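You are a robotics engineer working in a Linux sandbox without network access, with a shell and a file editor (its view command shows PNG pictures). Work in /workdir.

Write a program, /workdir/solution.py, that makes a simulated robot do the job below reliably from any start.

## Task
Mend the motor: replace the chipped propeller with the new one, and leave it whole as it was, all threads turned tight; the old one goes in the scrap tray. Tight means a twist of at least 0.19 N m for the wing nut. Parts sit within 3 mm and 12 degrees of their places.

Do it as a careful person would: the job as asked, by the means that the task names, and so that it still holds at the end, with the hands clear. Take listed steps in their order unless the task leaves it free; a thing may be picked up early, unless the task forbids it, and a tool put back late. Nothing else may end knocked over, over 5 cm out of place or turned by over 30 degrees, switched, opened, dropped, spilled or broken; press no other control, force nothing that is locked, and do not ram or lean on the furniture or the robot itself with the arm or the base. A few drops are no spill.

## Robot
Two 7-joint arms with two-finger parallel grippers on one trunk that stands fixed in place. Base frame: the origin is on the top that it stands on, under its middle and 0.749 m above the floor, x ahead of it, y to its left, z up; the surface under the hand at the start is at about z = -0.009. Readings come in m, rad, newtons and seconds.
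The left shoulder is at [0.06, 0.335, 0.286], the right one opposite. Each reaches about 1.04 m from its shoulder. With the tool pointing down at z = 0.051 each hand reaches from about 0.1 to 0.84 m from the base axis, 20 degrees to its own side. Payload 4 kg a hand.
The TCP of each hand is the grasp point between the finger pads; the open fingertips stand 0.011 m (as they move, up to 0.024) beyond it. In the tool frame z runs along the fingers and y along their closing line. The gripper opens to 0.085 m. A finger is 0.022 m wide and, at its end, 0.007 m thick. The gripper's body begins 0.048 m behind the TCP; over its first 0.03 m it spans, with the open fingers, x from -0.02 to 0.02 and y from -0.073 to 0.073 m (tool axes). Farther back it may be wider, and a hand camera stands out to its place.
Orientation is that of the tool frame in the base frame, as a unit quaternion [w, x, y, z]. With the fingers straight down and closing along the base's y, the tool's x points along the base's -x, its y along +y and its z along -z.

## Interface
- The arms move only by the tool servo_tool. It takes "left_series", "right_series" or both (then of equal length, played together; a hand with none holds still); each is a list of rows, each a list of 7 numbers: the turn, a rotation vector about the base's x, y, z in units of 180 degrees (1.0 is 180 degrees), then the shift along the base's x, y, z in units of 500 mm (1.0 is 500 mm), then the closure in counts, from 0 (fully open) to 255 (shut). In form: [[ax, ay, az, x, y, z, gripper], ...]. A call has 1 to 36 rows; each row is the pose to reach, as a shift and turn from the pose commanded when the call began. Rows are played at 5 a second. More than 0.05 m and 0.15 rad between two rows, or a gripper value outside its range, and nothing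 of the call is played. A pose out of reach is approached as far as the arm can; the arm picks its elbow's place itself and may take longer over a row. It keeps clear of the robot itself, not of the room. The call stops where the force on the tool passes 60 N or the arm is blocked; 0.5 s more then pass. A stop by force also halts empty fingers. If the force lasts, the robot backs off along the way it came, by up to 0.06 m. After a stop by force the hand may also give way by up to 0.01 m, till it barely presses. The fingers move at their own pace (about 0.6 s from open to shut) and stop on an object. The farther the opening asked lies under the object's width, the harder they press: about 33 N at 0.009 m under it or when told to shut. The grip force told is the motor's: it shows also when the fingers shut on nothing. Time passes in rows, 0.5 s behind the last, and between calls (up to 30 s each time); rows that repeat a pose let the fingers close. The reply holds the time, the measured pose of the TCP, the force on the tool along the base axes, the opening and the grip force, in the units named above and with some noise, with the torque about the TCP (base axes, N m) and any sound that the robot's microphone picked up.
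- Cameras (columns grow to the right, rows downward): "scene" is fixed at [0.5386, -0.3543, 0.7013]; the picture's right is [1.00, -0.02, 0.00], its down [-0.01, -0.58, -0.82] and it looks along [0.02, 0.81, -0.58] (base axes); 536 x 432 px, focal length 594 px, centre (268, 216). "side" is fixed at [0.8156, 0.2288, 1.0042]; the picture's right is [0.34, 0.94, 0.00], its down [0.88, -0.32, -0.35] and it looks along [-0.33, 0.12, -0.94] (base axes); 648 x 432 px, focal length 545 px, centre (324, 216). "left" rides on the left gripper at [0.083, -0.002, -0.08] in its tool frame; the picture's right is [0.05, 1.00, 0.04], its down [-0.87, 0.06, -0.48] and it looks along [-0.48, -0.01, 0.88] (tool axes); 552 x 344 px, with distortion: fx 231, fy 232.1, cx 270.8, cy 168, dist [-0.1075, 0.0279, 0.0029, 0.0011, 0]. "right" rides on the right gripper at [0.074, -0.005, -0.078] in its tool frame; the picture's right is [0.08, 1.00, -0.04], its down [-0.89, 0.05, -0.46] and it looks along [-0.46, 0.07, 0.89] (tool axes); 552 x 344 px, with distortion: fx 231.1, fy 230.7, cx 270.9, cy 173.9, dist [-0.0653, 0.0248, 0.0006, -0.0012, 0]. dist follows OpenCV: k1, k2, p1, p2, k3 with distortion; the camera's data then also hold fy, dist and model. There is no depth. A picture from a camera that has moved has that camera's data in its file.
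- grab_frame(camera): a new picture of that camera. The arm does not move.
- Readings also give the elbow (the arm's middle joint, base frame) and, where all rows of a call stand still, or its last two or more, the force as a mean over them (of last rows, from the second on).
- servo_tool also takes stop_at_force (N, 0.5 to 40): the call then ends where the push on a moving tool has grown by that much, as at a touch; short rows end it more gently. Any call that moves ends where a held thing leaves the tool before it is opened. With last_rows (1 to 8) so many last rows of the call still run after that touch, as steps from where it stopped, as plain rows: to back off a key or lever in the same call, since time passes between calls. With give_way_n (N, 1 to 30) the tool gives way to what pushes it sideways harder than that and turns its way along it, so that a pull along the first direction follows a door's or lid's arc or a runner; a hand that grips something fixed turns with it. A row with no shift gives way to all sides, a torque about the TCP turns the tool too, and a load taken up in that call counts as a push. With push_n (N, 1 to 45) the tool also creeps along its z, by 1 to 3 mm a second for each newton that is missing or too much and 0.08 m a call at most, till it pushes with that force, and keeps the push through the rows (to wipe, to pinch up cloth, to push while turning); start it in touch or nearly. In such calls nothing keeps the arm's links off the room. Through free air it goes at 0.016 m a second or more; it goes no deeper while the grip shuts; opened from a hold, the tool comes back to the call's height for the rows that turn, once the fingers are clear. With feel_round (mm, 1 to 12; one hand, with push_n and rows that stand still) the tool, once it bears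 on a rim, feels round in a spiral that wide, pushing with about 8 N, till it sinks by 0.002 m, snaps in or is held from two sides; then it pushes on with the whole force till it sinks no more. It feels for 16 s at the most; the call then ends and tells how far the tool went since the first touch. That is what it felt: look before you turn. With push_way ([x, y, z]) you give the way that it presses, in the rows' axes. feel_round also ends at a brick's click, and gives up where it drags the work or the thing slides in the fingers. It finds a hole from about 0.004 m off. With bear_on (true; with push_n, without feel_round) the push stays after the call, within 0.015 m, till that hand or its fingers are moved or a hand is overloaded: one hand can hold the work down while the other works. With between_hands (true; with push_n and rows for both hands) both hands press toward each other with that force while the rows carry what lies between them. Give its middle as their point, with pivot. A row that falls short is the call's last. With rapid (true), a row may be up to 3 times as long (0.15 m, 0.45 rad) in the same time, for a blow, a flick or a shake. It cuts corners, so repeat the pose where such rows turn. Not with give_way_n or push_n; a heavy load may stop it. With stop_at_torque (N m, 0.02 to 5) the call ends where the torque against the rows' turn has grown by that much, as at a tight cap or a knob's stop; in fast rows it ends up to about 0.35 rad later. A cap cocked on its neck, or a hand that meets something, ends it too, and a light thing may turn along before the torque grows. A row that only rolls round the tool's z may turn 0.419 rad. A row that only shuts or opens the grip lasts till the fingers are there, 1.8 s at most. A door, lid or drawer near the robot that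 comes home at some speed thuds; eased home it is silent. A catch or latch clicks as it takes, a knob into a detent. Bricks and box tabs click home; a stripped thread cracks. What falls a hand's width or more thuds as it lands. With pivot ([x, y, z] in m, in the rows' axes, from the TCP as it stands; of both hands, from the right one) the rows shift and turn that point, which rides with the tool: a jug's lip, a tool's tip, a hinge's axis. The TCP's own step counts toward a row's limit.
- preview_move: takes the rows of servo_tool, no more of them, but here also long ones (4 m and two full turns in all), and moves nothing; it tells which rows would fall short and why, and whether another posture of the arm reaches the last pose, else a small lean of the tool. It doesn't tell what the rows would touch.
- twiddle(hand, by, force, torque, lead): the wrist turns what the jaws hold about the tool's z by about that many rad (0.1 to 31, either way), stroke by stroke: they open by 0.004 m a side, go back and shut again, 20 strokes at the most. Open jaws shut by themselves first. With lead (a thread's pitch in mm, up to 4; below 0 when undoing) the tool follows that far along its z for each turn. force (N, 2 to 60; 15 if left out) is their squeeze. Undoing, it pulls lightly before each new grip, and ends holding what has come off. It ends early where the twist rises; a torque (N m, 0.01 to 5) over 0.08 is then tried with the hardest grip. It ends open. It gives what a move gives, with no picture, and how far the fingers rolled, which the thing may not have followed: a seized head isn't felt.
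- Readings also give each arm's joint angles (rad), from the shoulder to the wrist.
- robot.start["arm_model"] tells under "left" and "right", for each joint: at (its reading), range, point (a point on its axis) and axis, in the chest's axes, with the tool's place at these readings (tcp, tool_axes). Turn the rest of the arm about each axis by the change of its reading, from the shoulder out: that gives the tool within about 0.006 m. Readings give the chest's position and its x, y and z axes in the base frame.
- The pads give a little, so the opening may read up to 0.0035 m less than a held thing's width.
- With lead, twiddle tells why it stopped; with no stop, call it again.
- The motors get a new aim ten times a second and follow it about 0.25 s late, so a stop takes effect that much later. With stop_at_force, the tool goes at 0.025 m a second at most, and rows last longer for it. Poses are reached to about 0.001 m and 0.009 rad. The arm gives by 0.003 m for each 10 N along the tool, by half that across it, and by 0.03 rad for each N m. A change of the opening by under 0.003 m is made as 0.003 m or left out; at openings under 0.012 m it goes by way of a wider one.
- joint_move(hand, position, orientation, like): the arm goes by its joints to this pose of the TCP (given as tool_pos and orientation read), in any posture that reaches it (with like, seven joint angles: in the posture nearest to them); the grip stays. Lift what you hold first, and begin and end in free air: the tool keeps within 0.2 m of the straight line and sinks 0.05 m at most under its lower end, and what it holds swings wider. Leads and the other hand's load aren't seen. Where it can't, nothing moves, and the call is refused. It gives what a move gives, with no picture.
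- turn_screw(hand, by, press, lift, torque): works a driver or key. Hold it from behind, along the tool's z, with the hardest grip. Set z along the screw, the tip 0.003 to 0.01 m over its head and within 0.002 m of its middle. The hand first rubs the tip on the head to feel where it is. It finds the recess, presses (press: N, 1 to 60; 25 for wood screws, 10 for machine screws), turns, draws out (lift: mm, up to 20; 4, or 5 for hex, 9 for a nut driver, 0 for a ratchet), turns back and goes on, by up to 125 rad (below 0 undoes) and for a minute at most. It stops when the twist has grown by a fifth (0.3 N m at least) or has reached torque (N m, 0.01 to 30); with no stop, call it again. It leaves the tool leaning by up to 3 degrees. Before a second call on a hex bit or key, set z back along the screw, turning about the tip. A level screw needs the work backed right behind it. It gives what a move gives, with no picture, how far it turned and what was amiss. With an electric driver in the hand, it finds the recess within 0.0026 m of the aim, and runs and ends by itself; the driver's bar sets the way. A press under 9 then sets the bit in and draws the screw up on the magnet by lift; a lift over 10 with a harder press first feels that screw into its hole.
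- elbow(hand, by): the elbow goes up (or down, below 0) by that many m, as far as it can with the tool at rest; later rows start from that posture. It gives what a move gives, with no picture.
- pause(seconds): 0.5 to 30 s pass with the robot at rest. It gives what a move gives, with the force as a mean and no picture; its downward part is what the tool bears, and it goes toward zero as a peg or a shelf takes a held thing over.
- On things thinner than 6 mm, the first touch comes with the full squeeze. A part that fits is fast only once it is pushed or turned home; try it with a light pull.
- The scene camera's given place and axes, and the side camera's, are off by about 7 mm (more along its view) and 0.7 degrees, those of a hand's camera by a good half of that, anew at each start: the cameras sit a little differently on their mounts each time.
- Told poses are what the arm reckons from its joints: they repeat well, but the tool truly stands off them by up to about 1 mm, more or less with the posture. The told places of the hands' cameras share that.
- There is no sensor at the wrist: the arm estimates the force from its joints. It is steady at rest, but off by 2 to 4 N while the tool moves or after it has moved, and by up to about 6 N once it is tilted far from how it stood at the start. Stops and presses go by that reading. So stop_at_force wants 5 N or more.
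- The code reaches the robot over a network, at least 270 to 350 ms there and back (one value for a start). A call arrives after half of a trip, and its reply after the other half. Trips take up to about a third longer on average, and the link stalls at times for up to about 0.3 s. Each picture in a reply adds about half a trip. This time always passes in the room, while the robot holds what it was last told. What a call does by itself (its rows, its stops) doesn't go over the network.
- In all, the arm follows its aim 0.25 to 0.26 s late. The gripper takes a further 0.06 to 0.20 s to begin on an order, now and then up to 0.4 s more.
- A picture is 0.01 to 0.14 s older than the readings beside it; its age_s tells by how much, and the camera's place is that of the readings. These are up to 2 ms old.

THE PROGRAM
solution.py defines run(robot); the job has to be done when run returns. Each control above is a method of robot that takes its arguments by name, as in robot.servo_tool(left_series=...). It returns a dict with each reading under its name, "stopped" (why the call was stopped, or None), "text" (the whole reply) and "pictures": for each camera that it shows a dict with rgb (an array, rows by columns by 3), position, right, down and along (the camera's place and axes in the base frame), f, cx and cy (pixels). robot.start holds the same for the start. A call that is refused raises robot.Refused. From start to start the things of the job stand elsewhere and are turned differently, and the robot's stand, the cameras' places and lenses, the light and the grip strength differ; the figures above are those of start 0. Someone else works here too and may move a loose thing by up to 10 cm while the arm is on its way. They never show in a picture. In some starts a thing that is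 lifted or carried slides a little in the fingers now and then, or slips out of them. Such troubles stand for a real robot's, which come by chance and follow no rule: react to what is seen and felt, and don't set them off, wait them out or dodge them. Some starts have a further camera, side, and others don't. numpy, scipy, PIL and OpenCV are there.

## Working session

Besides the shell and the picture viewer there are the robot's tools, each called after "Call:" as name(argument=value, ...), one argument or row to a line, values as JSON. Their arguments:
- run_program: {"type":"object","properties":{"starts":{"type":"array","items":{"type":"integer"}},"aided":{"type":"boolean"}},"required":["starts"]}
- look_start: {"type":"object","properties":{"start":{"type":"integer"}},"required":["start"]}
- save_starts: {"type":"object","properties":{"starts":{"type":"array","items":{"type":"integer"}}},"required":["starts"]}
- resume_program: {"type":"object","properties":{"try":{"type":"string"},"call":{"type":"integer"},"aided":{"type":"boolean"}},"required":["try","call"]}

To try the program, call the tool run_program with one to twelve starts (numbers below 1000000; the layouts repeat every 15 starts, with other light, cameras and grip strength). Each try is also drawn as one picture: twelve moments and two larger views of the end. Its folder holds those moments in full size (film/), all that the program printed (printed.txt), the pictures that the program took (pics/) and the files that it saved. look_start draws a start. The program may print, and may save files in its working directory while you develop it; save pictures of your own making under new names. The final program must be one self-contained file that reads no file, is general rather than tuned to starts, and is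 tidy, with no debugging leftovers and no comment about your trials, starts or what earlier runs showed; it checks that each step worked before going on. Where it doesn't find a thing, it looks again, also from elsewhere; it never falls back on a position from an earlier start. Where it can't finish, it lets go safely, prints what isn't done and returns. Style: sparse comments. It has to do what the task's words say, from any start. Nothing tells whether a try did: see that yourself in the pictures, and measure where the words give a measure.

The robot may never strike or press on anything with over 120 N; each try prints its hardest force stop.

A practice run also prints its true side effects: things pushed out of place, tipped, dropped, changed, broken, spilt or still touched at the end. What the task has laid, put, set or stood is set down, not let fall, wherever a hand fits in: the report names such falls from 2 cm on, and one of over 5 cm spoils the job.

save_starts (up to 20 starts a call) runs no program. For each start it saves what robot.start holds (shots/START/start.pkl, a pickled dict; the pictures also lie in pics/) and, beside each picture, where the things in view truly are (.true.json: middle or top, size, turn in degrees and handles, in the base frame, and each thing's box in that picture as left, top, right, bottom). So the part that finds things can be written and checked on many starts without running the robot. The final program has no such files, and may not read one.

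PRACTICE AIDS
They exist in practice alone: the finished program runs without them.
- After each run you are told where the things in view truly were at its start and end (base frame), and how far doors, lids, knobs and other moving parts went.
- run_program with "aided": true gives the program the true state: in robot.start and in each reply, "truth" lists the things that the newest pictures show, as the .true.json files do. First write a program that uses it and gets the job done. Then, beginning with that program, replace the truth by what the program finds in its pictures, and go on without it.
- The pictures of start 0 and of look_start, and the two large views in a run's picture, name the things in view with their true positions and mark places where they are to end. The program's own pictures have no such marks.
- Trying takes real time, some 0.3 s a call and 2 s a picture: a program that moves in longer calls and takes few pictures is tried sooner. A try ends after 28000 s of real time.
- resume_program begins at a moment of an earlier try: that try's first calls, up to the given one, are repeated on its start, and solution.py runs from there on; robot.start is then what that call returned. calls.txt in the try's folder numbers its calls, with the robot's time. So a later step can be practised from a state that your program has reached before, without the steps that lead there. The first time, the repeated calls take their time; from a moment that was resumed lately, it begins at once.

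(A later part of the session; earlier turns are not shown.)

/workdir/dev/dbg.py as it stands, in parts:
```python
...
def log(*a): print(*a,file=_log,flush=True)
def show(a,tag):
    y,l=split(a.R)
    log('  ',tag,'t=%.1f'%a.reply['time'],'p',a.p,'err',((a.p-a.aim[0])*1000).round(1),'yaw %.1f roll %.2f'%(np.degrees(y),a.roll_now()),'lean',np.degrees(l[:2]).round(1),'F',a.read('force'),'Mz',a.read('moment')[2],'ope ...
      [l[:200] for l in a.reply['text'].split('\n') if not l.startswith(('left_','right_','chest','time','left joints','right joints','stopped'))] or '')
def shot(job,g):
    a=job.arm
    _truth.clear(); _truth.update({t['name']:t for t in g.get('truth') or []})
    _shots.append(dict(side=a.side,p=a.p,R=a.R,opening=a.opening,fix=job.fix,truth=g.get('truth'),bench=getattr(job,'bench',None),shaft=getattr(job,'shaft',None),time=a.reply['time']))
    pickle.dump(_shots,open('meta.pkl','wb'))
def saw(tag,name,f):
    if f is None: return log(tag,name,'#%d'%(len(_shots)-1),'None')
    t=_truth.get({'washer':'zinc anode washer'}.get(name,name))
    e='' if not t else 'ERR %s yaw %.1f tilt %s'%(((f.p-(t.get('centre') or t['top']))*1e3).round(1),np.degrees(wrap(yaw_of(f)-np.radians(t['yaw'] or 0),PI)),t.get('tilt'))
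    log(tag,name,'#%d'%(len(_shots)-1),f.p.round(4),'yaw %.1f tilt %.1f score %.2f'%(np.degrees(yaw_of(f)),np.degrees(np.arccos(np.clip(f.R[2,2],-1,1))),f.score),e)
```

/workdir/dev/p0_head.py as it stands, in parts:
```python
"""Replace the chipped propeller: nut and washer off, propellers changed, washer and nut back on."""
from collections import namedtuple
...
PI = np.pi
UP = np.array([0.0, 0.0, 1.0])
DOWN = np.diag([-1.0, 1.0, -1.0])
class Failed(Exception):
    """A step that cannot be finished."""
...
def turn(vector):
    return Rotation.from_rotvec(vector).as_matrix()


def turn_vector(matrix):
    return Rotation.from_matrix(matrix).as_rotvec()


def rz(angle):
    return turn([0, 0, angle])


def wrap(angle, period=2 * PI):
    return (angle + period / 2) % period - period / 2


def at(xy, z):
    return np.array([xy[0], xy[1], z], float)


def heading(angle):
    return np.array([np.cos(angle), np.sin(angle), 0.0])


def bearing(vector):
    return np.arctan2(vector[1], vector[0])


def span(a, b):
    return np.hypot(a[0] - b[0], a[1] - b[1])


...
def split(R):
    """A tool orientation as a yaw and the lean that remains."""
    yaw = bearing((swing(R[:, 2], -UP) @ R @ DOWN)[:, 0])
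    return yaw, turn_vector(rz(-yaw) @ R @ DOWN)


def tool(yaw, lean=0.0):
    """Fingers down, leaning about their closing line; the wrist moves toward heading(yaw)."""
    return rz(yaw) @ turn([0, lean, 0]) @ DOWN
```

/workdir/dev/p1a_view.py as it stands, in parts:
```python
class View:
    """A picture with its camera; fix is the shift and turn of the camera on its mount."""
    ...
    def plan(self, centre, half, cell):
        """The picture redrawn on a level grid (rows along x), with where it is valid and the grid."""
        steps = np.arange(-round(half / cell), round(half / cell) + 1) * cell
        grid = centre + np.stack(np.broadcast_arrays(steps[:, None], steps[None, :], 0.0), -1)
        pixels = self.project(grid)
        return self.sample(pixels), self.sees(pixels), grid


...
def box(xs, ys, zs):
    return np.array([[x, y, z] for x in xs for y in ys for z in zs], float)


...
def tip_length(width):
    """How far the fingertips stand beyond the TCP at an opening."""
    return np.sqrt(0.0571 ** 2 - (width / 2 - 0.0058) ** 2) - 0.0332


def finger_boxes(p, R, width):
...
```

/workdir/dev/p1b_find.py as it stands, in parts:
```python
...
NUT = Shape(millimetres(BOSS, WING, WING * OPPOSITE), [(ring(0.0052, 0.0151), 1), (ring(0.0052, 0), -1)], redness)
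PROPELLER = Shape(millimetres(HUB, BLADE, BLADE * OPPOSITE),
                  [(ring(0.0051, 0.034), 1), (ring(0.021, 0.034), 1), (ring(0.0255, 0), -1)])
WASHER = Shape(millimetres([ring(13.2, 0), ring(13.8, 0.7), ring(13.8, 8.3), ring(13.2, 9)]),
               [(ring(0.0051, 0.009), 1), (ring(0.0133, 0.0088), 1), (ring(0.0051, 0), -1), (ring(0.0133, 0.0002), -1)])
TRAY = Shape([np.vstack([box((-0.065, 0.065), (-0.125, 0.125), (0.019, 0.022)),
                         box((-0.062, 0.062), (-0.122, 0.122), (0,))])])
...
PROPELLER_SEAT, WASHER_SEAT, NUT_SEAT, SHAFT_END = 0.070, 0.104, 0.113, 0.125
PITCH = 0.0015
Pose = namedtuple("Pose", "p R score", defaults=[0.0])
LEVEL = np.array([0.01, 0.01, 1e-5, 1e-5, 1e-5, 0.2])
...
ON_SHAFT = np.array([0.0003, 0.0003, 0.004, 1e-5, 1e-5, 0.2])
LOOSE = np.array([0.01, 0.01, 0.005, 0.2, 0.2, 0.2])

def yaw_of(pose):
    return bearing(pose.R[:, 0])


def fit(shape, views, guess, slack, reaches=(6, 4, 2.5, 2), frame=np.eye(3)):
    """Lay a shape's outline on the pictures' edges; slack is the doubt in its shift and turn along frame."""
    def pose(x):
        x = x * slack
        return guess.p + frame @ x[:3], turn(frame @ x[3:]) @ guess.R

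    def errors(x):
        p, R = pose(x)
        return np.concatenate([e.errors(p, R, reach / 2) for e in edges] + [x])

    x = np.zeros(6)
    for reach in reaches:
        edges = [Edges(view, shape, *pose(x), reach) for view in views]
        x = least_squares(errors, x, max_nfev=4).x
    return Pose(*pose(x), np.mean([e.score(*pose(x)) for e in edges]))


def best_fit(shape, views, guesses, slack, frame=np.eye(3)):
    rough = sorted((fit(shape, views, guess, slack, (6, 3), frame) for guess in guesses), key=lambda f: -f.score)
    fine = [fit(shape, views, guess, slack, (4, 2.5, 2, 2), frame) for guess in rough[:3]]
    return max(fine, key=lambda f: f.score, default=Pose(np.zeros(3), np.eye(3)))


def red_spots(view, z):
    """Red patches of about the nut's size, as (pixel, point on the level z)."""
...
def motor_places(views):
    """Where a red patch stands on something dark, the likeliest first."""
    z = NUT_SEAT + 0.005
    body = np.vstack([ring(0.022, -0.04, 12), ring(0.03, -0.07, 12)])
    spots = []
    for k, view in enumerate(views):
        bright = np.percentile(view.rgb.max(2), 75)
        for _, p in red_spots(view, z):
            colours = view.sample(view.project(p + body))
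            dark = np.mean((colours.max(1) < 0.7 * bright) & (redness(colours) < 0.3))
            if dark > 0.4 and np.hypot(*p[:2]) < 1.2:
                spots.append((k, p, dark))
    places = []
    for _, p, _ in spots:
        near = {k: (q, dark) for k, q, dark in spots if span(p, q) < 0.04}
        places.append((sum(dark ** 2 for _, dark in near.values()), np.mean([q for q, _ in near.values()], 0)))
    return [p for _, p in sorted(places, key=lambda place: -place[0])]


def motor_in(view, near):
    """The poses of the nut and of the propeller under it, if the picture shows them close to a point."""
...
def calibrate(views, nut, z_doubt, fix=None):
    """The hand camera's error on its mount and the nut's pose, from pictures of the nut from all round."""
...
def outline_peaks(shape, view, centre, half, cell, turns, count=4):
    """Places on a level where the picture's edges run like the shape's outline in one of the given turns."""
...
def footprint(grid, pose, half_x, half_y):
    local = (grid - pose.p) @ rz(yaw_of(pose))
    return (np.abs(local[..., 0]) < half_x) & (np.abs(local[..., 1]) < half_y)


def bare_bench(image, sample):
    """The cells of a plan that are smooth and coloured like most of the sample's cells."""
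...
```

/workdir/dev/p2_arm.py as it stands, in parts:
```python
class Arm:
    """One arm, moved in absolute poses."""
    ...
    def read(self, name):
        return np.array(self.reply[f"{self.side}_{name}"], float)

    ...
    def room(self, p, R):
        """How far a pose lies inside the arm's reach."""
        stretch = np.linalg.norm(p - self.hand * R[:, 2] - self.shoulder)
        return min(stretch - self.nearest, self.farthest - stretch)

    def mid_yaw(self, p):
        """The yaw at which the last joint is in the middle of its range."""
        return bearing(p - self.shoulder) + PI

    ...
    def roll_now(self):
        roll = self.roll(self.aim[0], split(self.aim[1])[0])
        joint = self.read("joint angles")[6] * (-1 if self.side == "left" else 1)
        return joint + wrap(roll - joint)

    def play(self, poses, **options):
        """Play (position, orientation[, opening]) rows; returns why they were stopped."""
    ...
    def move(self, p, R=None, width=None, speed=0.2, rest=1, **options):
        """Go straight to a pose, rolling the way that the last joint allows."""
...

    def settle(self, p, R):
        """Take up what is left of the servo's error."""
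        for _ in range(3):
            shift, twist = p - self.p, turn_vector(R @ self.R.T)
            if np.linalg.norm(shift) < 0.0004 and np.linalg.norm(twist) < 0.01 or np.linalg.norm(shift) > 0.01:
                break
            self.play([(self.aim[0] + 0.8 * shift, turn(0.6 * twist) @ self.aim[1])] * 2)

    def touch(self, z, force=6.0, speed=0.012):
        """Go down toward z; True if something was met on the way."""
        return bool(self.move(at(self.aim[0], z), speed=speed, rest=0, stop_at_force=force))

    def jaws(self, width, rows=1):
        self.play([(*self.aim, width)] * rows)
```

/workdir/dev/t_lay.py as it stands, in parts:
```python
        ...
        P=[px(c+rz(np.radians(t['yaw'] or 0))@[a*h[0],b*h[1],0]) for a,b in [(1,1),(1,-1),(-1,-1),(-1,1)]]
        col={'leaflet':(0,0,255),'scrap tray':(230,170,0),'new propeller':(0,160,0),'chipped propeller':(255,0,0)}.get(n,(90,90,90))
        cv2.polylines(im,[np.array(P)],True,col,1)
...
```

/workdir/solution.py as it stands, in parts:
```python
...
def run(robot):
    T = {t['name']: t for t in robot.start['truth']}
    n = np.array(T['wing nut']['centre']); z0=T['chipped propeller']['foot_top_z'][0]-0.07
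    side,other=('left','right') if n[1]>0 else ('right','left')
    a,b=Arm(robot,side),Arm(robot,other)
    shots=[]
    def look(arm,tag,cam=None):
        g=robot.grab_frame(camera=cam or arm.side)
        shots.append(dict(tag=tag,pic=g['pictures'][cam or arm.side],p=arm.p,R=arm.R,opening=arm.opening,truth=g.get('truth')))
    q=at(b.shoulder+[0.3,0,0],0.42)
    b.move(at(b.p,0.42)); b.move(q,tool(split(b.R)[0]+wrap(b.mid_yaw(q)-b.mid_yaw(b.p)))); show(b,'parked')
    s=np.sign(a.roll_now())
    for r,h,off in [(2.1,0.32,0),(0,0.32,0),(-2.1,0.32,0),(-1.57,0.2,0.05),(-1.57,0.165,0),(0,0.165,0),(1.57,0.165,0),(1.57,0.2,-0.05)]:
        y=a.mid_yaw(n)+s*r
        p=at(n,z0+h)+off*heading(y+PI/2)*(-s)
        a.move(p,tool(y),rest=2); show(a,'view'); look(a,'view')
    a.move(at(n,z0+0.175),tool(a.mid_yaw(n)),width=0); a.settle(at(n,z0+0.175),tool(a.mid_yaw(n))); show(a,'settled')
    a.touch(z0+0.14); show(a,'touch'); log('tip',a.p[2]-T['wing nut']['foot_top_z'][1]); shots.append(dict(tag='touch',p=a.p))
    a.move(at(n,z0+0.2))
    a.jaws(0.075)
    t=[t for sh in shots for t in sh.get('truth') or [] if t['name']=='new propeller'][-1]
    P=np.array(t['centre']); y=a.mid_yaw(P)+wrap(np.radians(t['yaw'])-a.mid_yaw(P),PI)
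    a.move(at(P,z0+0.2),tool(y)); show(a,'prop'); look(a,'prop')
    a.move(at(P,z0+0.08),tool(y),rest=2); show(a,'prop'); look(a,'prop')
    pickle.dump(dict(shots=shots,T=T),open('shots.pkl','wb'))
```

View /workdir/v/a.png

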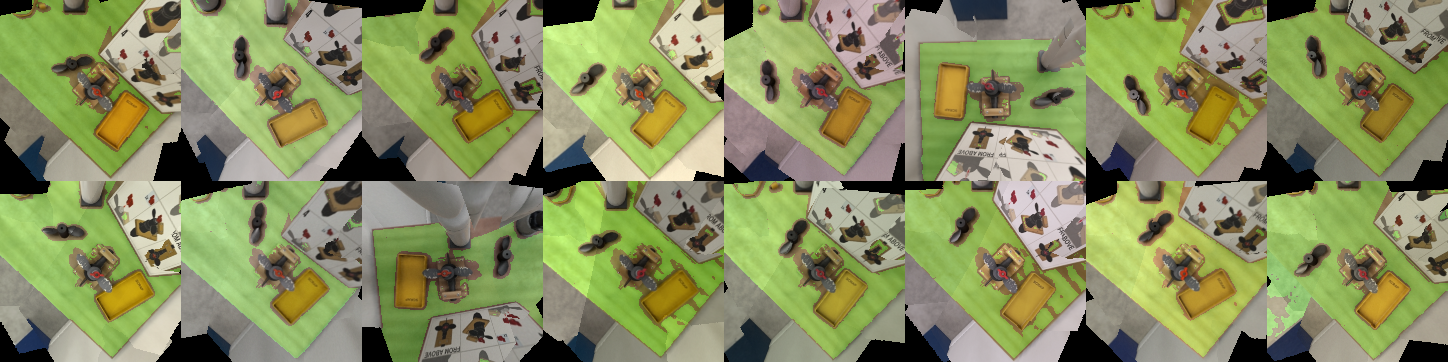

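```bash
cd /workdir; cat > dev/p3_job.py <<'E'
class Part:
    """A loose part: its width in the fingers, its middle's depth beyond the TCP, the hand's yaws on it."""

    def __init__(self, name, shape, width, depth, sides, seat):
        self.name, self.shape, self.width, self.depth, self.sides = name, shape, width, depth, np.radians(sides)
        self.half = shape.height / 2
        self.seat = seat + self.half
        self.pose = None


CARRY = 0.182
CELL = 0.005
CAMERA = box((0.065, 0.105), (-0.024, 0.024), (-0.095, -0.068))


def hand_pose(pose, grip):
    """The TCP's pose for a part's pose; grip is the part's pose in the tool frame."""
    R = pose.R @ grip.R.T
    return pose.p - R @ grip.p, R


class Job:
    def __init__(self, robot):
        self.robot = robot
        self.arms = [Arm(robot, side) for side in ("left", "right")]
        self.arm = self.arms[0]
        self.fix = np.zeros(6)
        hub_sides = np.add.outer([0, 180], [-30, -15, 0, 15, 30]).ravel()
        self.nut = Part("wing nut", NUT, 0.044, 0.017, [90, 270], NUT_SEAT)
        self.washer = Part("washer", WASHER, 0.028, 0.0215, np.arange(0, 360, 30), WASHER_SEAT)
        self.old = Part("chipped propeller", PROPELLER, 0.052, 0.011, hub_sides, PROPELLER_SEAT)
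        self.new = Part("new propeller", PROPELLER, 0.052, 0.011, hub_sides, PROPELLER_SEAT)
        self.held = self.grip = self.shaft = None

    # Seeing

    def look(self):
        arm = self.arm
        reply = self.robot.grab_frame(camera=arm.side)
        shot(self, reply)  #D
        return View(reply["pictures"][arm.side], self.fix, finger_boxes(arm.p, arm.R, arm.opening))

    def look_from(self, p, roll):
        self.arm.move(p, tool(self.arm.mid_yaw(p) + roll), rest=2)
        return self.look()

    def choose_arm(self, p):
        """Work with the arm that is nearer to p, and take the other out of its way."""
        self.arm, idle = sorted(self.arms, key=lambda arm: span(arm.shoulder, p))
        aside = at(idle.shoulder + [0.3, 0, 0], 0.42)
        idle.move(at(idle.p, 0.42))
        idle.move(aside, tool(idle.mid_yaw(aside) + idle.roll_now()))
        if self.arm.p[2] < 0.31:
            self.arm.move(at(self.arm.p, 0.315))

    def likely_places(self):
        hands = {arm.side: finger_boxes(arm.p, arm.R, arm.opening) for arm in self.arms}
        yield from motor_places([View(picture, fingers=hands.get(camera, ()))
                                 for camera, picture in self.robot.start["pictures"].items()])[:3]
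        for angle in (0.6, 1.1, 0.1, -0.6, -1.1):
            p = at(0.58 * heading(angle), 0.4)
            self.choose_arm(p)
            yield from motor_places([self.look_from(p, roll) for roll in (-PI / 2, PI / 2)])[:2]

    def find_motor(self):
        """Pictures of the motor from all round, with the rough poses of its nut and propeller."""
        for near in self.likely_places():
            if min(span(arm.shoulder, near) for arm in self.arms) > 0.68:
                continue
            self.choose_arm(near)
            way = 1 if self.arm.roll_now() > 0 else -1
            views = [self.look_from(at(near, 0.315), way * roll) for roll in (2.1, 0, -2.1)]
            found = next(filter(None, (motor_in(view, near) for view in views)), None)
            if found:
                p = found[0].p
                outward = heading(bearing(p - self.arm.shoulder))
                for roll, aside in ((-PI / 2, 0.05), (-PI / 2, 0), (0, 0), (PI / 2, 0), (PI / 2, 0.05)):
                    views.append(self.look_from(p + aside * outward + (0.052 + 0.6 * aside) * UP, way * roll))
                return (views, *found)
        raise Failed("the motor is nowhere in sight")

    def survey(self):
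        views, nut, old = self.find_motor()
        arm = self.arm
        fix, nut = calibrate(views, nut, 0.01)
        saw('cal0', 'wing nut', nut)  #D

        # The fingertips on the wings give the height, which the pictures leave open.
        arm.move(nut.p + 0.05 * UP, tool(self.wing_yaw(nut, PI / 4)), width=0.028)
        if not arm.touch(nut.p[2] + 0.02, speed=0.008):
            raise Failed("the wing nut is not where it was seen")
        show(arm, 'touch')  #D
        rise = arm.p[2] - tip_length(arm.opening) - self.nut.half - nut.p[2]
        arm.move(arm.p + 0.02 * UP)
        self.fix, nut = calibrate(views, Pose(nut.p + rise * UP, nut.R), 1e-4,
                                  fix + np.r_[views[0].axes[2] * rise, 0, 0, 0])
        self.nut.pose = nut
        self.old.pose = old = fit(PROPELLER, views, Pose(nut.p - 0.0375 * UP, old.R), ON_SHAFT)
        self.bench = old.p[2] - self.old.seat
        self.shaft, self.pin = at(nut.p, self.bench), yaw_of(old)
        self.slant = arm.slant(self.shaft + (self.nut.seat + self.nut.depth) * UP)
        saw('cal', 'wing nut', nut); saw('cal', 'chipped propeller', old); log('bench', self.bench, 'fix', self.fix.round(4), 'slant', np.degrees(turn_vector(self.slant)).round(1))  #D

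        self.tray = self.tray_in(views[:3]) or self.search(self.tray_in, self.shaft, "scrap tray")
        self.new.pose = self.part_in(self.new, views[:3]) or self.search_part(self.new)
        saw('cal', 'scrap tray', self.tray); saw('cal', 'new propeller', self.new.pose)  #D
        self.map_bench(views[:3])

    def tray_in(self, views):
        turns = [rz(a) for a in np.arange(45) * PI / 45]
        peaks = [peak for view in views
                 for peak in outline_peaks(TRAY, view, at(view.eye, self.bench + 0.02), 0.42, 0.004, turns, 2)]
        tray = best_fit(TRAY, views, [Pose(at(peak.p, self.bench + 0.011), peak.R) for peak in peaks], LEVEL)
        return tray if tray.score > 0.3 else None

    def part_in(self, part, views):
        """The pose of a part that lies about, if the pictures show it."""
        z, guesses = self.bench + part.half, []
        for view in views:
            centre, half = at(view.eye, z), 1.15 * (view.eye[2] - z)
            if part is self.nut:
                guesses += [Pose(p, rz(a)) for _, p in red_spots(view, z) for a in np.arange(6) * PI / 6]
            elif part is self.washer:
                guesses += outline_peaks(WASHER, view, centre, half, 0.0015, [np.eye(3)], 6)
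            else:
                guesses += outline_peaks(PROPELLER, view, centre, half, 0.003, [rz(a) for a in np.arange(24) * PI / 24])
        other = {self.old: self.new, self.new: self.old}.get(part)
        guesses = [guess for guess in guesses if not other or span(guess.p, other.pose.p) > 0.05]
        pose = best_fit(part.shape, views, guesses, LEVEL)
        saw('part_in', part.name, pose)  #D
        return pose if pose.score > 0.3 else None

    def search(self, finder, near, name):
        """Look all round from over a place and from beside it, until the finder has something."""
        arm = self.arm
        for height, aside in [(0.22, 0 * UP), (0.32, 0 * UP)] + [(0.32, 0.2 * heading(a)) for a in np.arange(4) * PI / 2]:
            p = at(near + aside, self.bench + height)
            if arm.room(p, DOWN) > 0.01:
                arm.move(at(arm.p, p[2]))
                way = 1 if arm.roll_now() > 0 else -1
                found = finder([self.look_from(p, way * roll) for roll in (2.1, 0, -2.1)])
                if found:
                    return found
        raise Failed(f"the {name} is nowhere in sight")

    def search_part(self, part):
        return self.search(lambda views: self.part_in(part, views), part.pose.p if part.pose else self.shaft, part.name)

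    def map_bench(self, views):
        """Note for each cell round the motor how far it lies inside the bare bench."""
        plans = [view.plan(self.shaft, 0.45, CELL) for view in views]
        self.grid = grid = plans[0][2]
        sample = footprint(grid, self.new.pose, 0.12, 0.08)
        bare, blocked = np.zeros_like(sample), np.zeros_like(sample)
        for image, valid, _ in sorted(plans, key=lambda plan: -np.sum(plan[1] & sample)):
            if np.sum(valid & sample) > 50:
                cells = bare_bench(image, valid & sample)
                bare, blocked = bare | valid & cells, blocked | valid & ~cells
                sample = bare & ~blocked
        free = ndimage.binary_opening(bare & ~blocked & ~footprint(grid, self.tray, 0.07, 0.13), iterations=2)
        labels, _ = ndimage.label(free)
        round_motor = np.linalg.norm(grid - self.shaft, axis=2) < 0.11
        free &= np.isin(labels, labels[round_motor | footprint(grid, self.new.pose, 0.08, 0.06)])
        self.inside = CELL * (ndimage.distance_transform_edt(free) - ndimage.distance_transform_edt(~free))

    def bare_round(self, p):
        cell = np.round((p - self.grid[0, 0])[:2] / CELL).astype(int)
        return self.inside[tuple(np.clip(cell, 0, len(self.grid) - 1))]

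    def on_shaft(self, part, z, yaws, view=None):
        """The pose of a part that sits on the shaft at about a height."""
        view = view or self.look()
        return best_fit(part.shape, [view], [Pose(at(self.shaft, z), rz(yaw)) for yaw in yaws], ON_SHAFT)

    # Gripping and carrying

    def strain(self, p, R):
        """How awkward a pose of the hand is: for the joints, and for keeping off the bench and the motor."""
        arm = self.arm
        roll = abs(arm.roll(p, bearing(R[:, 1]) - PI / 2))
        camera = p + CAMERA @ R.T - self.shaft
        radius = np.hypot(camera[:, 0], camera[:, 1])
        gap = min(camera[:, 2].min(), np.maximum(radius - 0.04, camera[:, 2] - 0.135).min())
        return (200 * max(0, 0.008 - arm.room(p, R)) + 0.05 * roll + 10 * max(0, roll - 2.5)
                + np.hypot(R[0, 2], R[1, 2]) + 100 * max(0, 0.015 - gap)
                + 3 * max(0, -self.bare_round(camera.mean(0) + self.shaft)) * (camera[:, 2].min() < 0.15))

    def easiest(self, poses, grip):
        return min(poses, key=lambda pose: self.strain(*hand_pose(pose, grip)))

    def choose_grip(self, part, goals):
        """The way to hold a part that suits both where it is and where it goes."""
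        options = []
        for side in part.sides:
            for lean in np.radians([0] if part is self.nut else np.arange(-27, 28, 3)):
                R = tool(side, lean).T
                grip = Pose((part.depth + 0.011 * abs(np.sin(lean))) * UP, R)
                cost = self.strain(*hand_pose(part.pose, grip)) + 0.1 * abs(np.sin(side)) * (part is not self.washer)
                options.append((cost + min((self.strain(*hand_pose(goal, grip)) for goal in goals), default=0), grip))
        return min(options, key=lambda option: option[0])[1]

    def check_hold(self):
        if self.held and self.arm.opening < self.held.width - 0.008:
            show(self.arm, 'DROPPED')  #D
            self.held.pose, self.held = self.held_pose(), None
            raise Dropped

    def held_pose(self):
        return Pose(self.arm.p + self.arm.R @ self.grip.p, self.arm.R @ self.grip.R)

    def go(self, p, R=None, **options):
        stopped = self.arm.move(p, R, **options)
        show(self.arm, 'go')  #D
        self.check_hold()
        if stopped and "stop_at_force" not in options:
            raise Failed(f"the arm was stopped: {stopped}")
        return stopped

    def lower(self, z, speed=0.012):
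        """Go down toward z; True if something was met on the way."""
        return bool(self.go(at(self.arm.aim[0], z), speed=speed, rest=0, stop_at_force=7))

    def rise(self):
        p, top = self.arm.aim[0], self.bench + CARRY
        if p[2] < top - 0.005:
            self.go(at(p, top), speed=0.05 if span(p, self.shaft) < 0.02 else 0.12, rest=0)

    def go_over(self, p, R, width=None):
        self.rise()
        self.go(at(p, self.bench + CARRY), R, width=width, speed=0.15)

    def close_on(self, part, grip):
        self.arm.jaws(0)
        show(self.arm, 'closed')  #D
        if abs(self.arm.opening - part.width) > 0.0035:
            self.arm.jaws(part.width + 0.022)
            return False
        self.held, self.grip = part, grip
        return True

    def let_go(self):
        part, self.held = self.held, None
        part.pose = self.held_pose()
        self.arm.jaws(part.width + 0.016)

    def regard(self):
        """See how the held part lies in the fingers now."""
        self.check_hold()
        arm, held, view = self.arm, self.held_pose(), self.look()
        guesses = [Pose(held.p + arm.R @ [x, 0, z], held.R)
                   for x, z in ((0, 0), (0, 0.005), (0.005, 0), (-0.005, 0.005))]
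        seen = best_fit(self.held.shape, [view], guesses, IN_HAND, arm.R)
        saw('regard', self.held.name, seen); log('   shift', ((seen.p - held.p) @ arm.R * 1e3).round(1), 'turn', np.degrees(turn_vector(seen.R @ held.R.T) @ arm.R).round(1))  #D
        moved = np.linalg.norm(seen.p - held.p) > 0.0015 or np.linalg.norm((seen.R - held.R)[:, 2]) > 0.05
        if moved and seen.score > 0.4:
            self.grip = Pose((seen.p - arm.p) @ arm.R, arm.R.T @ seen.R)

    def still_there(self, part):
        """Look at a part again; False if it has gone from where it was."""
        view = self.look()
        pose = fit(part.shape, [view], part.pose, LEVEL)
        saw('again', part.name, pose)  #D
        if pose.score > 0.4:
            part.pose = pose
        return pose.score > 0.4

    def pick_up(self, part, goals=()):
        """Take a part from where it lies, following it if it is moved meanwhile."""
        for attempt in range(6):
            if attempt:
                self.rise()
                part.pose = self.search_part(part)
            grip = self.choose_grip(part, goals)
            self.go_over(*hand_pose(part.pose, grip), width=part.width + 0.024)
            for height, options in ((0.055, {"speed": 0.12}), (0, {"speed": 0.025, "stop_at_force": 8})):
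                if not self.still_there(part):
                    break
                p, R = hand_pose(part.pose, grip)
                if self.go(p + height * UP, R, **options):
                    break
            else:
                if self.still_there(part):
                    self.arm.settle(*hand_pose(part.pose, grip))
                    if self.close_on(part, grip):
                        return
        raise Failed(f"the {part.name} could not be picked up")

    def pull_off(self, part, goals=()):
        for _ in range(3):
            grip = self.choose_grip(part, goals)
            p, R = hand_pose(part.pose, grip)
            self.go_over(p, R, width=part.width + 0.022)
            self.go(p + 0.025 * UP, R, speed=0.08)
            self.go(p, R, speed=0.02, stop_at_force=8)
            if self.close_on(part, grip):
                self.go(at(p, self.bench + CARRY), speed=0.025, stop_at_force=40)
                if self.held_pose().p[2] - part.half > self.bench + SHAFT_END:
                    return
                self.lower(p[2])
                self.let_go()
        raise Failed(f"the {part.name} does not come off the shaft")

    def set_down(self, goal):
        """Lower the held part into a pose until it bears; False if it does not bear there."""
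        self.go(*hand_pose(Pose(goal.p + 0.035 * UP, goal.R), self.grip), speed=0.12)
        self.regard()
        p, R = hand_pose(goal, self.grip)
        self.go(p + 0.03 * UP, R, speed=0.05)
        if self.lower(p[2] - 0.01) and self.arm.p[2] < p[2] + 0.005:
            self.let_go()
        self.rise()
        return not self.held

    def free_spot(self):
        """A place on the bare bench near the motor, within easy reach and clear of the other parts."""
        def distance(p):
            return np.linalg.norm((self.grid - p)[..., :2], axis=2)

        clear = self.inside
        for part, radius in ((self.nut, 0.03), (self.washer, 0.03), (self.old, 0.1), (self.new, 0.1)):
            if part.pose and part is not self.held:
                clear = np.minimum(clear, distance(part.pose.p) - radius)
        away, out = distance(self.shaft), distance(self.arm.shoulder)
        cost = np.where((away > 0.13) & (out > 0.28) & (out < 0.66) & (clear > 0.025),
                        away - 5 * np.minimum(clear, 0.06), np.inf)
        if np.isinf(cost.min()):
            raise Failed("there is no free place on the bench")
        return self.grid[np.unravel_index(np.argmin(cost), cost.shape)]

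    def park(self, part, goals=()):
        for _ in range(5):
            spot = self.free_spot()
            goal = self.easiest([Pose(spot + part.half * UP, rz(a)) for a in np.arange(24) * PI / 12], self.grip)
            self.go_over(*hand_pose(goal, self.grip))
            image, valid, _ = self.look().plan(spot, 0.025, CELL)
            log('spot', spot.round(3), 'clear', self.bare_round(spot), 'bare', valid.mean(), bare_bench(image, valid)[valid].mean())  #D
            if bare_bench(image, valid)[valid].mean() > 0.9 and self.set_down(goal):
                part.pose = goal
                return
            self.inside = np.minimum(self.inside, np.linalg.norm(self.grid - spot, axis=2) - 0.03)
        raise Failed(f"the {part.name} could not be set down")

    # The steps of the job

    def transfer(self, part, take, put, goals=()):
        """Take a part and put it somewhere, fetching it again whenever it slips out."""
        for _ in range(6):
            try:
                log('== take', part.name)  #D
                take(part, goals)
                log('== put', part.name)  #D
                return put(part, goals)
            except Dropped:
                print(f"The {part.name} slipped out; fetching it.")
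                self.arm.jaws(0.085, rows=5)
                self.rise()
                part.pose = self.search_part(part)
                take = self.pick_up
        raise Failed(f"the {part.name} keeps slipping out")

    def tray_goals(self):
        return [Pose(at(self.tray.p, self.bench + 0.003 + self.old.half), self.tray.R @ rz(a)) for a in (-PI / 2, PI / 2)]

    def shaft_goals(self, part):
        yaws = self.pin + (np.array([0, PI]) if part.shape is PROPELLER else np.arange(12) * PI / 6)
        return [Pose(self.shaft + part.seat * UP, rz(yaw)) for yaw in yaws]

    def in_tray(self, pose):
        return footprint(pose.p, self.tray, 0.035, 0.04) and pose.p[2] < self.bench + 0.03

    def scrap(self, part, goals=()):
        for _ in range(4):
            goal = self.easiest(self.tray_goals(), self.grip)
            self.go_over(*hand_pose(goal, self.grip))
            tray = fit(TRAY, [self.look()], self.tray, LEVEL)
            saw('tray', 'scrap tray', tray)  #D
            if tray.score > 0.2 and span(tray.p, self.tray.p) < 0.012 and self.set_down(goal):
                part.pose = goal
                return
            self.tray = self.search(self.tray_in, self.shaft, "scrap tray")
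        raise Failed("the chipped propeller could not be set down in the tray")

    def onto_shaft(self, goal):
        """Bring the held part over the shaft and down it; returns how far it stays above the goal."""
        arm, part = self.arm, self.held
        self.go_over(*hand_pose(goal, self.grip))
        self.regard()
        above = hand_pose(Pose(self.shaft + (SHAFT_END + part.half + 0.006) * UP, goal.R), self.grip)
        self.go(*above, speed=0.04)
        arm.settle(*above)
        self.lower(hand_pose(goal, self.grip)[0][2] - 0.005, speed=0.01)
        return self.held_pose().p[2] - goal.p[2]

    def feel_in(self, reach):
        self.arm.play([self.arm.aim] * 3, push_n=10, feel_round=reach, push_way=[0, 0, -1])
        show(self.arm, 'feel')  #D
        self.check_hold()

    def mount(self, part, goals):
        arm = self.arm
        for _ in range(4):
            goal = self.easiest(goals, self.grip)
            gap = self.onto_shaft(goal)
            log('gap', round(gap * 1e3, 1))  #D
            if gap > 0.01:
                self.feel_in(5)
                self.lower(hand_pose(goal, self.grip)[0][2] - 0.005)
            for angle in (0.12, -0.24, 0.36, -0.48) if part is self.new else ():
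                if self.held_pose().p[2] - goal.p[2] > 0.002:
                    held = self.held_pose()
                    self.go(*hand_pose(Pose(held.p - 0.002 * UP, rz(angle) @ held.R), self.grip), speed=0.002)
                    self.lower(hand_pose(goal, self.grip)[0][2] - 0.005)
            seen = self.on_shaft(part, self.held_pose().p[2], [yaw_of(self.held_pose())])
            saw('mounted', part.name, seen); log('over seat', round((seen.p[2] - goal.p[2]) * 1e3, 1))  #D
            if seen.p[2] - goal.p[2] < 0.0025 and seen.score > 0.3:
                self.let_go()
                return self.rise()
        raise Failed(f"the {part.name} does not go onto the shaft")

    def wing_yaw(self, nut, roll):
        """The hand's yaw for gripping the nut by its wing tips, as near to a roll of the wrist as may be."""
        wanted = self.arm.mid_yaw(nut.p) + roll
        return wanted + wrap(yaw_of(nut) + PI / 2 - wanted, PI)

    def grip_wings(self, roll):
        """Take the nut on the shaft by its wing tips."""
        nut, grip = self.nut, Pose(self.nut.depth * UP, tool(PI / 2).T)
        for attempt in range(3):
            pose = Pose(at(self.shaft, nut.pose.p[2]), self.slant @ rz(self.wing_yaw(nut.pose, roll) - PI / 2))
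            p, R = hand_pose(pose, grip)
            if np.linalg.norm(self.arm.p - p) > 0.006:
                self.go_over(p, R, width=nut.width + 0.018)
                self.go(p, R, speed=0.025, stop_at_force=8)
            else:
                self.arm.spin(p, R)
            if self.close_on(nut, grip):
                nut.pose = pose
                return
            self.rise()
            self.see_nut()
        raise Failed("the wing nut cannot be gripped")

    def see_nut(self):
        pose = self.nut.pose
        seen = self.on_shaft(self.nut, pose.p[2], yaw_of(pose) + np.arange(6) * PI / 6)
        saw('nut', 'wing nut', seen)  #D
        if seen.score < 0.4:
            raise Dropped
        self.nut.pose = seen

    def turn_nut(self, angle, step, **options):
        """Turn the held nut about the shaft, following its thread; True if the turn was stopped."""
        p, R = self.nut.pose[:2]
        angles = np.linspace(0, angle, int(np.ceil(abs(angle) / step)) + 1)[1:]
        stopped = self.arm.play([hand_pose(Pose(p + PITCH * a / (2 * PI) * UP, R @ rz(a)), self.grip)
                                 for a in [*angles, angle]], **options)
        show(self.arm, 'turned')  #D
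        if stopped:
            angle += wrap(yaw_of(self.held_pose()) - bearing((R @ rz(angle))[:, 0]) + angle / 2) - angle / 2
        self.nut.pose = Pose(p + PITCH * angle / (2 * PI) * UP, R @ rz(angle))
        return bool(stopped)

    def nut_is_fast(self):
        """Try the held nut with a light pull."""
        arm = self.arm
        p, R = hand_pose(self.nut.pose, self.grip)
        fast = self.go(p + 0.007 * UP, R, speed=0.008, stop_at_force=6)
        return bool(fast)

    def undo_nut(self, nut, goals=()):
        for _ in range(24):
            self.grip_wings(-1.0)
            self.turn_nut(PI / 2 - self.arm.roll_now(), 0.38)
            if nut.pose.p[2] - self.bench - nut.seat > 0.006 and not self.nut_is_fast():
                return
            pose = nut.pose
            self.let_go()
            nut.pose = pose
            self.see_nut()
            log('   height', round((pose.p[2] - self.bench - nut.seat) * 1e3, 1), 'seen', round((nut.pose.p[2] - self.bench - nut.seat) * 1e3, 1))  #D
            nut.pose = Pose(0.7 * pose.p + 0.3 * nut.pose.p, nut.pose.R)
        raise Failed("the wing nut does not come off")

    def start_nut(self, nut):
        """Set the held nut on the shaft and turn it until the thread holds it."""
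        arm = self.arm
        for attempt in range(5):
            goal = Pose(self.shaft + nut.seat * UP, self.slant @ rz(arm.mid_yaw(self.shaft) + 2.4) @ DOWN @ self.grip.R)
            goal = Pose(goal.p, self.slant @ rz(yaw_of(goal)))
            gap = self.onto_shaft(goal)
            log('gap', round(gap * 1e3, 1))  #D
            if attempt:
                self.feel_in(3)
            nut.pose = Pose(self.held_pose().p - 0.002 * UP, goal.R)
            self.turn_nut(-2.4, 0.14, stop_at_torque=0.4)
            self.look(); saw('start', 'wing nut', self.held_pose())  #D
            nut.pose = Pose(at(nut.pose.p, self.held_pose().p[2] - 0.002), nut.pose.R)
            self.turn_nut(-2.4, 0.14, stop_at_torque=0.4)
            self.look(); saw('start', 'wing nut', self.held_pose())  #D
            nut.pose = Pose(self.held_pose().p, nut.pose.R)
            if self.nut_is_fast():
                pose = nut.pose
                self.let_go()
                nut.pose = pose
                return
        raise Failed("the wing nut does not take the thread")

    def twist(self):
        """The twist that the hand has on the nut, from what is lost of it on letting go."""
        arm, pose = self.arm, self.nut.pose
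        arm.play([arm.aim] * 2)
        before = arm.read("moment")[2]
        self.let_go()
        self.nut.pose = pose
        return before - arm.read("moment")[2]

    def screw_on(self, nut, goals=()):
        self.start_nut(nut)
        snug = False
        for _ in range(40):
            pose = nut.pose
            self.see_nut()
            log('   height', round((pose.p[2] - self.bench - nut.seat) * 1e3, 1), 'seen', round((nut.pose.p[2] - self.bench - nut.seat) * 1e3, 1))  #D
            nut.pose = Pose(0.7 * pose.p + 0.3 * nut.pose.p, nut.pose.R)
            self.grip_wings(max(self.arm.roll_now(), 0.0) if snug else 1.0)
            if not snug:
                near = nut.pose.p[2] - self.bench - nut.seat < 0.0025
                snug = self.turn_nut(-PI / 2 - self.arm.roll_now(), 0.1 if near else 0.38, stop_at_torque=0.25)
            if snug:
                self.turn_nut(-0.1, 0.035)
            twist = self.twist()
            log('   twist', round(twist, 2))  #D
            if twist > 0.33:
                self.see_nut()
                return self.rise()
            snug = twist > 0.1
        raise Failed("the wing nut does not get tight")

    def mend(self):
        self.survey()
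        self.transfer(self.nut, self.undo_nut, self.park)
        self.washer.pose = self.shaft_goals(self.washer)[0]
        self.transfer(self.washer, self.pull_off, self.park)
        self.transfer(self.old, self.pull_off, self.scrap, self.tray_goals())
        self.transfer(self.new, self.pick_up, self.mount, self.shaft_goals(self.new))
        self.transfer(self.washer, self.pick_up, self.mount, self.shaft_goals(self.washer))
        self.transfer(self.nut, self.pick_up, self.screw_on)
        self.go(at(self.shaft, self.bench + 0.3))


def run(robot):
    job = Job(robot)
    try:
        job.mend()
        print("Done.")
    except (Failed, robot.Refused) as error:
        print(f"Not done: {error}.")
E
python3 - <<'E'
s=open('/workdir/dev/p2_arm.py').read()
s=s.replace('''    def mid_yaw(self, p):''','''    def slant(self, p):
        """The least tipping of an upright hand that brings p within reach."""
        axis = np.cross(UP, heading(bearing(p - self.shoulder)))
        tips = [turn(angle * axis) for angle in np.arange(0, 0.12, 0.005)]
        return next((tip for tip in tips if self.room(p, tip @ DOWN) > 0.002), tips[0])

    def mid_yaw(self, p):''')
s=s.replace('''    def settle(self, p, R):''','''    def spin(self, p, R):
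        """Roll briskly about the tool's own axis into a pose close by."""
        roll = self.roll_now()
        angle = self.roll(p, split(R)[0]) - roll
        count = int(np.ceil(abs(angle) / 0.38))
        self.play([(p, R @ rz(angle * left)) for left in np.linspace(1, 0, count + 1)] + [(p, R)])

    def settle(self, p, R):''')
open('/workdir/dev/p2_arm.py','w').write(s)
s=open('/workdir/dev/p1b_find.py').read()
s=s.replace('''LOOSE = np''','''IN_HAND = np.array([0.003, 0.0005, 0.002, 0.01, 0.1, 0.1])
LOOSE = np''')
s=s.replace('''    return [p for _, p in sorted(places, key=lambda place: -place[0])]
''','''    places = [p for _, p in sorted(places, key=lambda place: -place[0])]
    return [p for k, p in enumerate(places) if all(span(p, q) > 0.04 for q in places[:k])]
''')
open('/workdir/dev/p1b_find.py','w').write(s)
E
cat > build.sh <<'E'
#!/bin/bash
cd /workdir
if [ "$1" = final ]; then cat dev/p0_head.py dev/p1a_view.py dev/p1b_find.py dev/p2_arm.py dev/p3_job.py | grep -v '#D$' > solution.py
else cat dev/p0_head.py dev/p1a_view.py dev/p1b_find.py dev/p2_arm.py dev/dbg.py dev/p3_job.py $1 > solution.py; fi
python3 -m py_compile solution.py && wc -l solution.py
E
chmod +x build.sh; ./build.sh
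```

```text
1116 solution.py
```

Call:
run_program(
  starts=[0,11],
  aided=true,
)

```text
start 0: the program ran to its end; ended at 589 s after 287 calls; force stops 0; side effects: none; picture: runs/013_start0/film.png
truly, at the start (base frame, m): new propeller middle [0.381, 0.322, 0.008], turned -70.0 degrees; zinc anode washer middle [0.505, 0.412, 0.099], turned 46.0 degrees; wing nut middle [0.505, 0.412, 0.114], turned 46.0 degrees; chipped propeller middle [0.505, 0.412, 0.078], turned 46.0 degrees; scrap tray top [0.649, 0.559, -0.006], turned 54.0 degrees; leaflet middle [0.399, 0.677, 0.123], turned 47.0 degrees; yellow plug middle [0.092, 0.183, -0.002], turned 9.0 degrees
truly, at the end (base frame, m): new propeller middle [0.504, 0.412, 0.078], turned 46.0 degrees; zinc anode washer middle [0.505, 0.412, 0.099], turned 37.0 degrees; wing nut middle [0.505, 0.412, 0.114], turned -123.0 degrees; chipped propeller middle [0.649, 0.559, 0.012], turned -36.0 degrees; scrap tray top [0.649, 0.559, -0.006], turned 54.0 degrees; leaflet middle [0.399, 0.677, 0.123], turned 47.0 degrees; scrap tray middle [0.649, 0.559, 0.002], turned 54.0 degrees
Done.

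start 11: the program ran to its end; ended at 324 s after 135 calls; force stops 0; side effects: none; picture: runs/013_start11/film.png
truly, at the start (base frame, m): new propeller middle [0.158, -0.123, 0.015], turned 176.0 degrees; zinc anode washer middle [0.23, -0.372, 0.107], turned -84.0 degrees; wing nut middle [0.23, -0.372, 0.122], turned -84.0 degrees; chipped propeller middle [0.23, -0.372, 0.085], turned -84.0 degrees; scrap tray top [0.275, -0.565, 0.002], turned -93.0 degrees; leaflet middle [0.516, -0.246, 0.131], turned -80.0 degrees; scrap tray middle [0.275, -0.565, 0.009], turned -93.0 degrees; yellow plug middle [0.367, 0.099, 0.006], turned -104.0 degrees
truly, at the end (base frame, m): new propeller middle [0.158, -0.123, 0.015], turned 176.0 degrees; zinc anode washer middle [0.326, -0.136, 0.003], turned -8.0 degrees; wing nut middle [0.326, -0.227, 0.009], turned -75.0 degrees; chipped propeller middle [0.23, -0.373, 0.085], turned -84.0 degrees; scrap tray top [0.275, -0.565, 0.002], turned -93.0 degrees; scrap tray middle [0.275, -0.565, 0.009], turned -93.0 degrees; leaflet middle [0.516, -0.246, 0.131], turned -80.0 degrees
Not done: the chipped propeller does not come off the shaft.
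```

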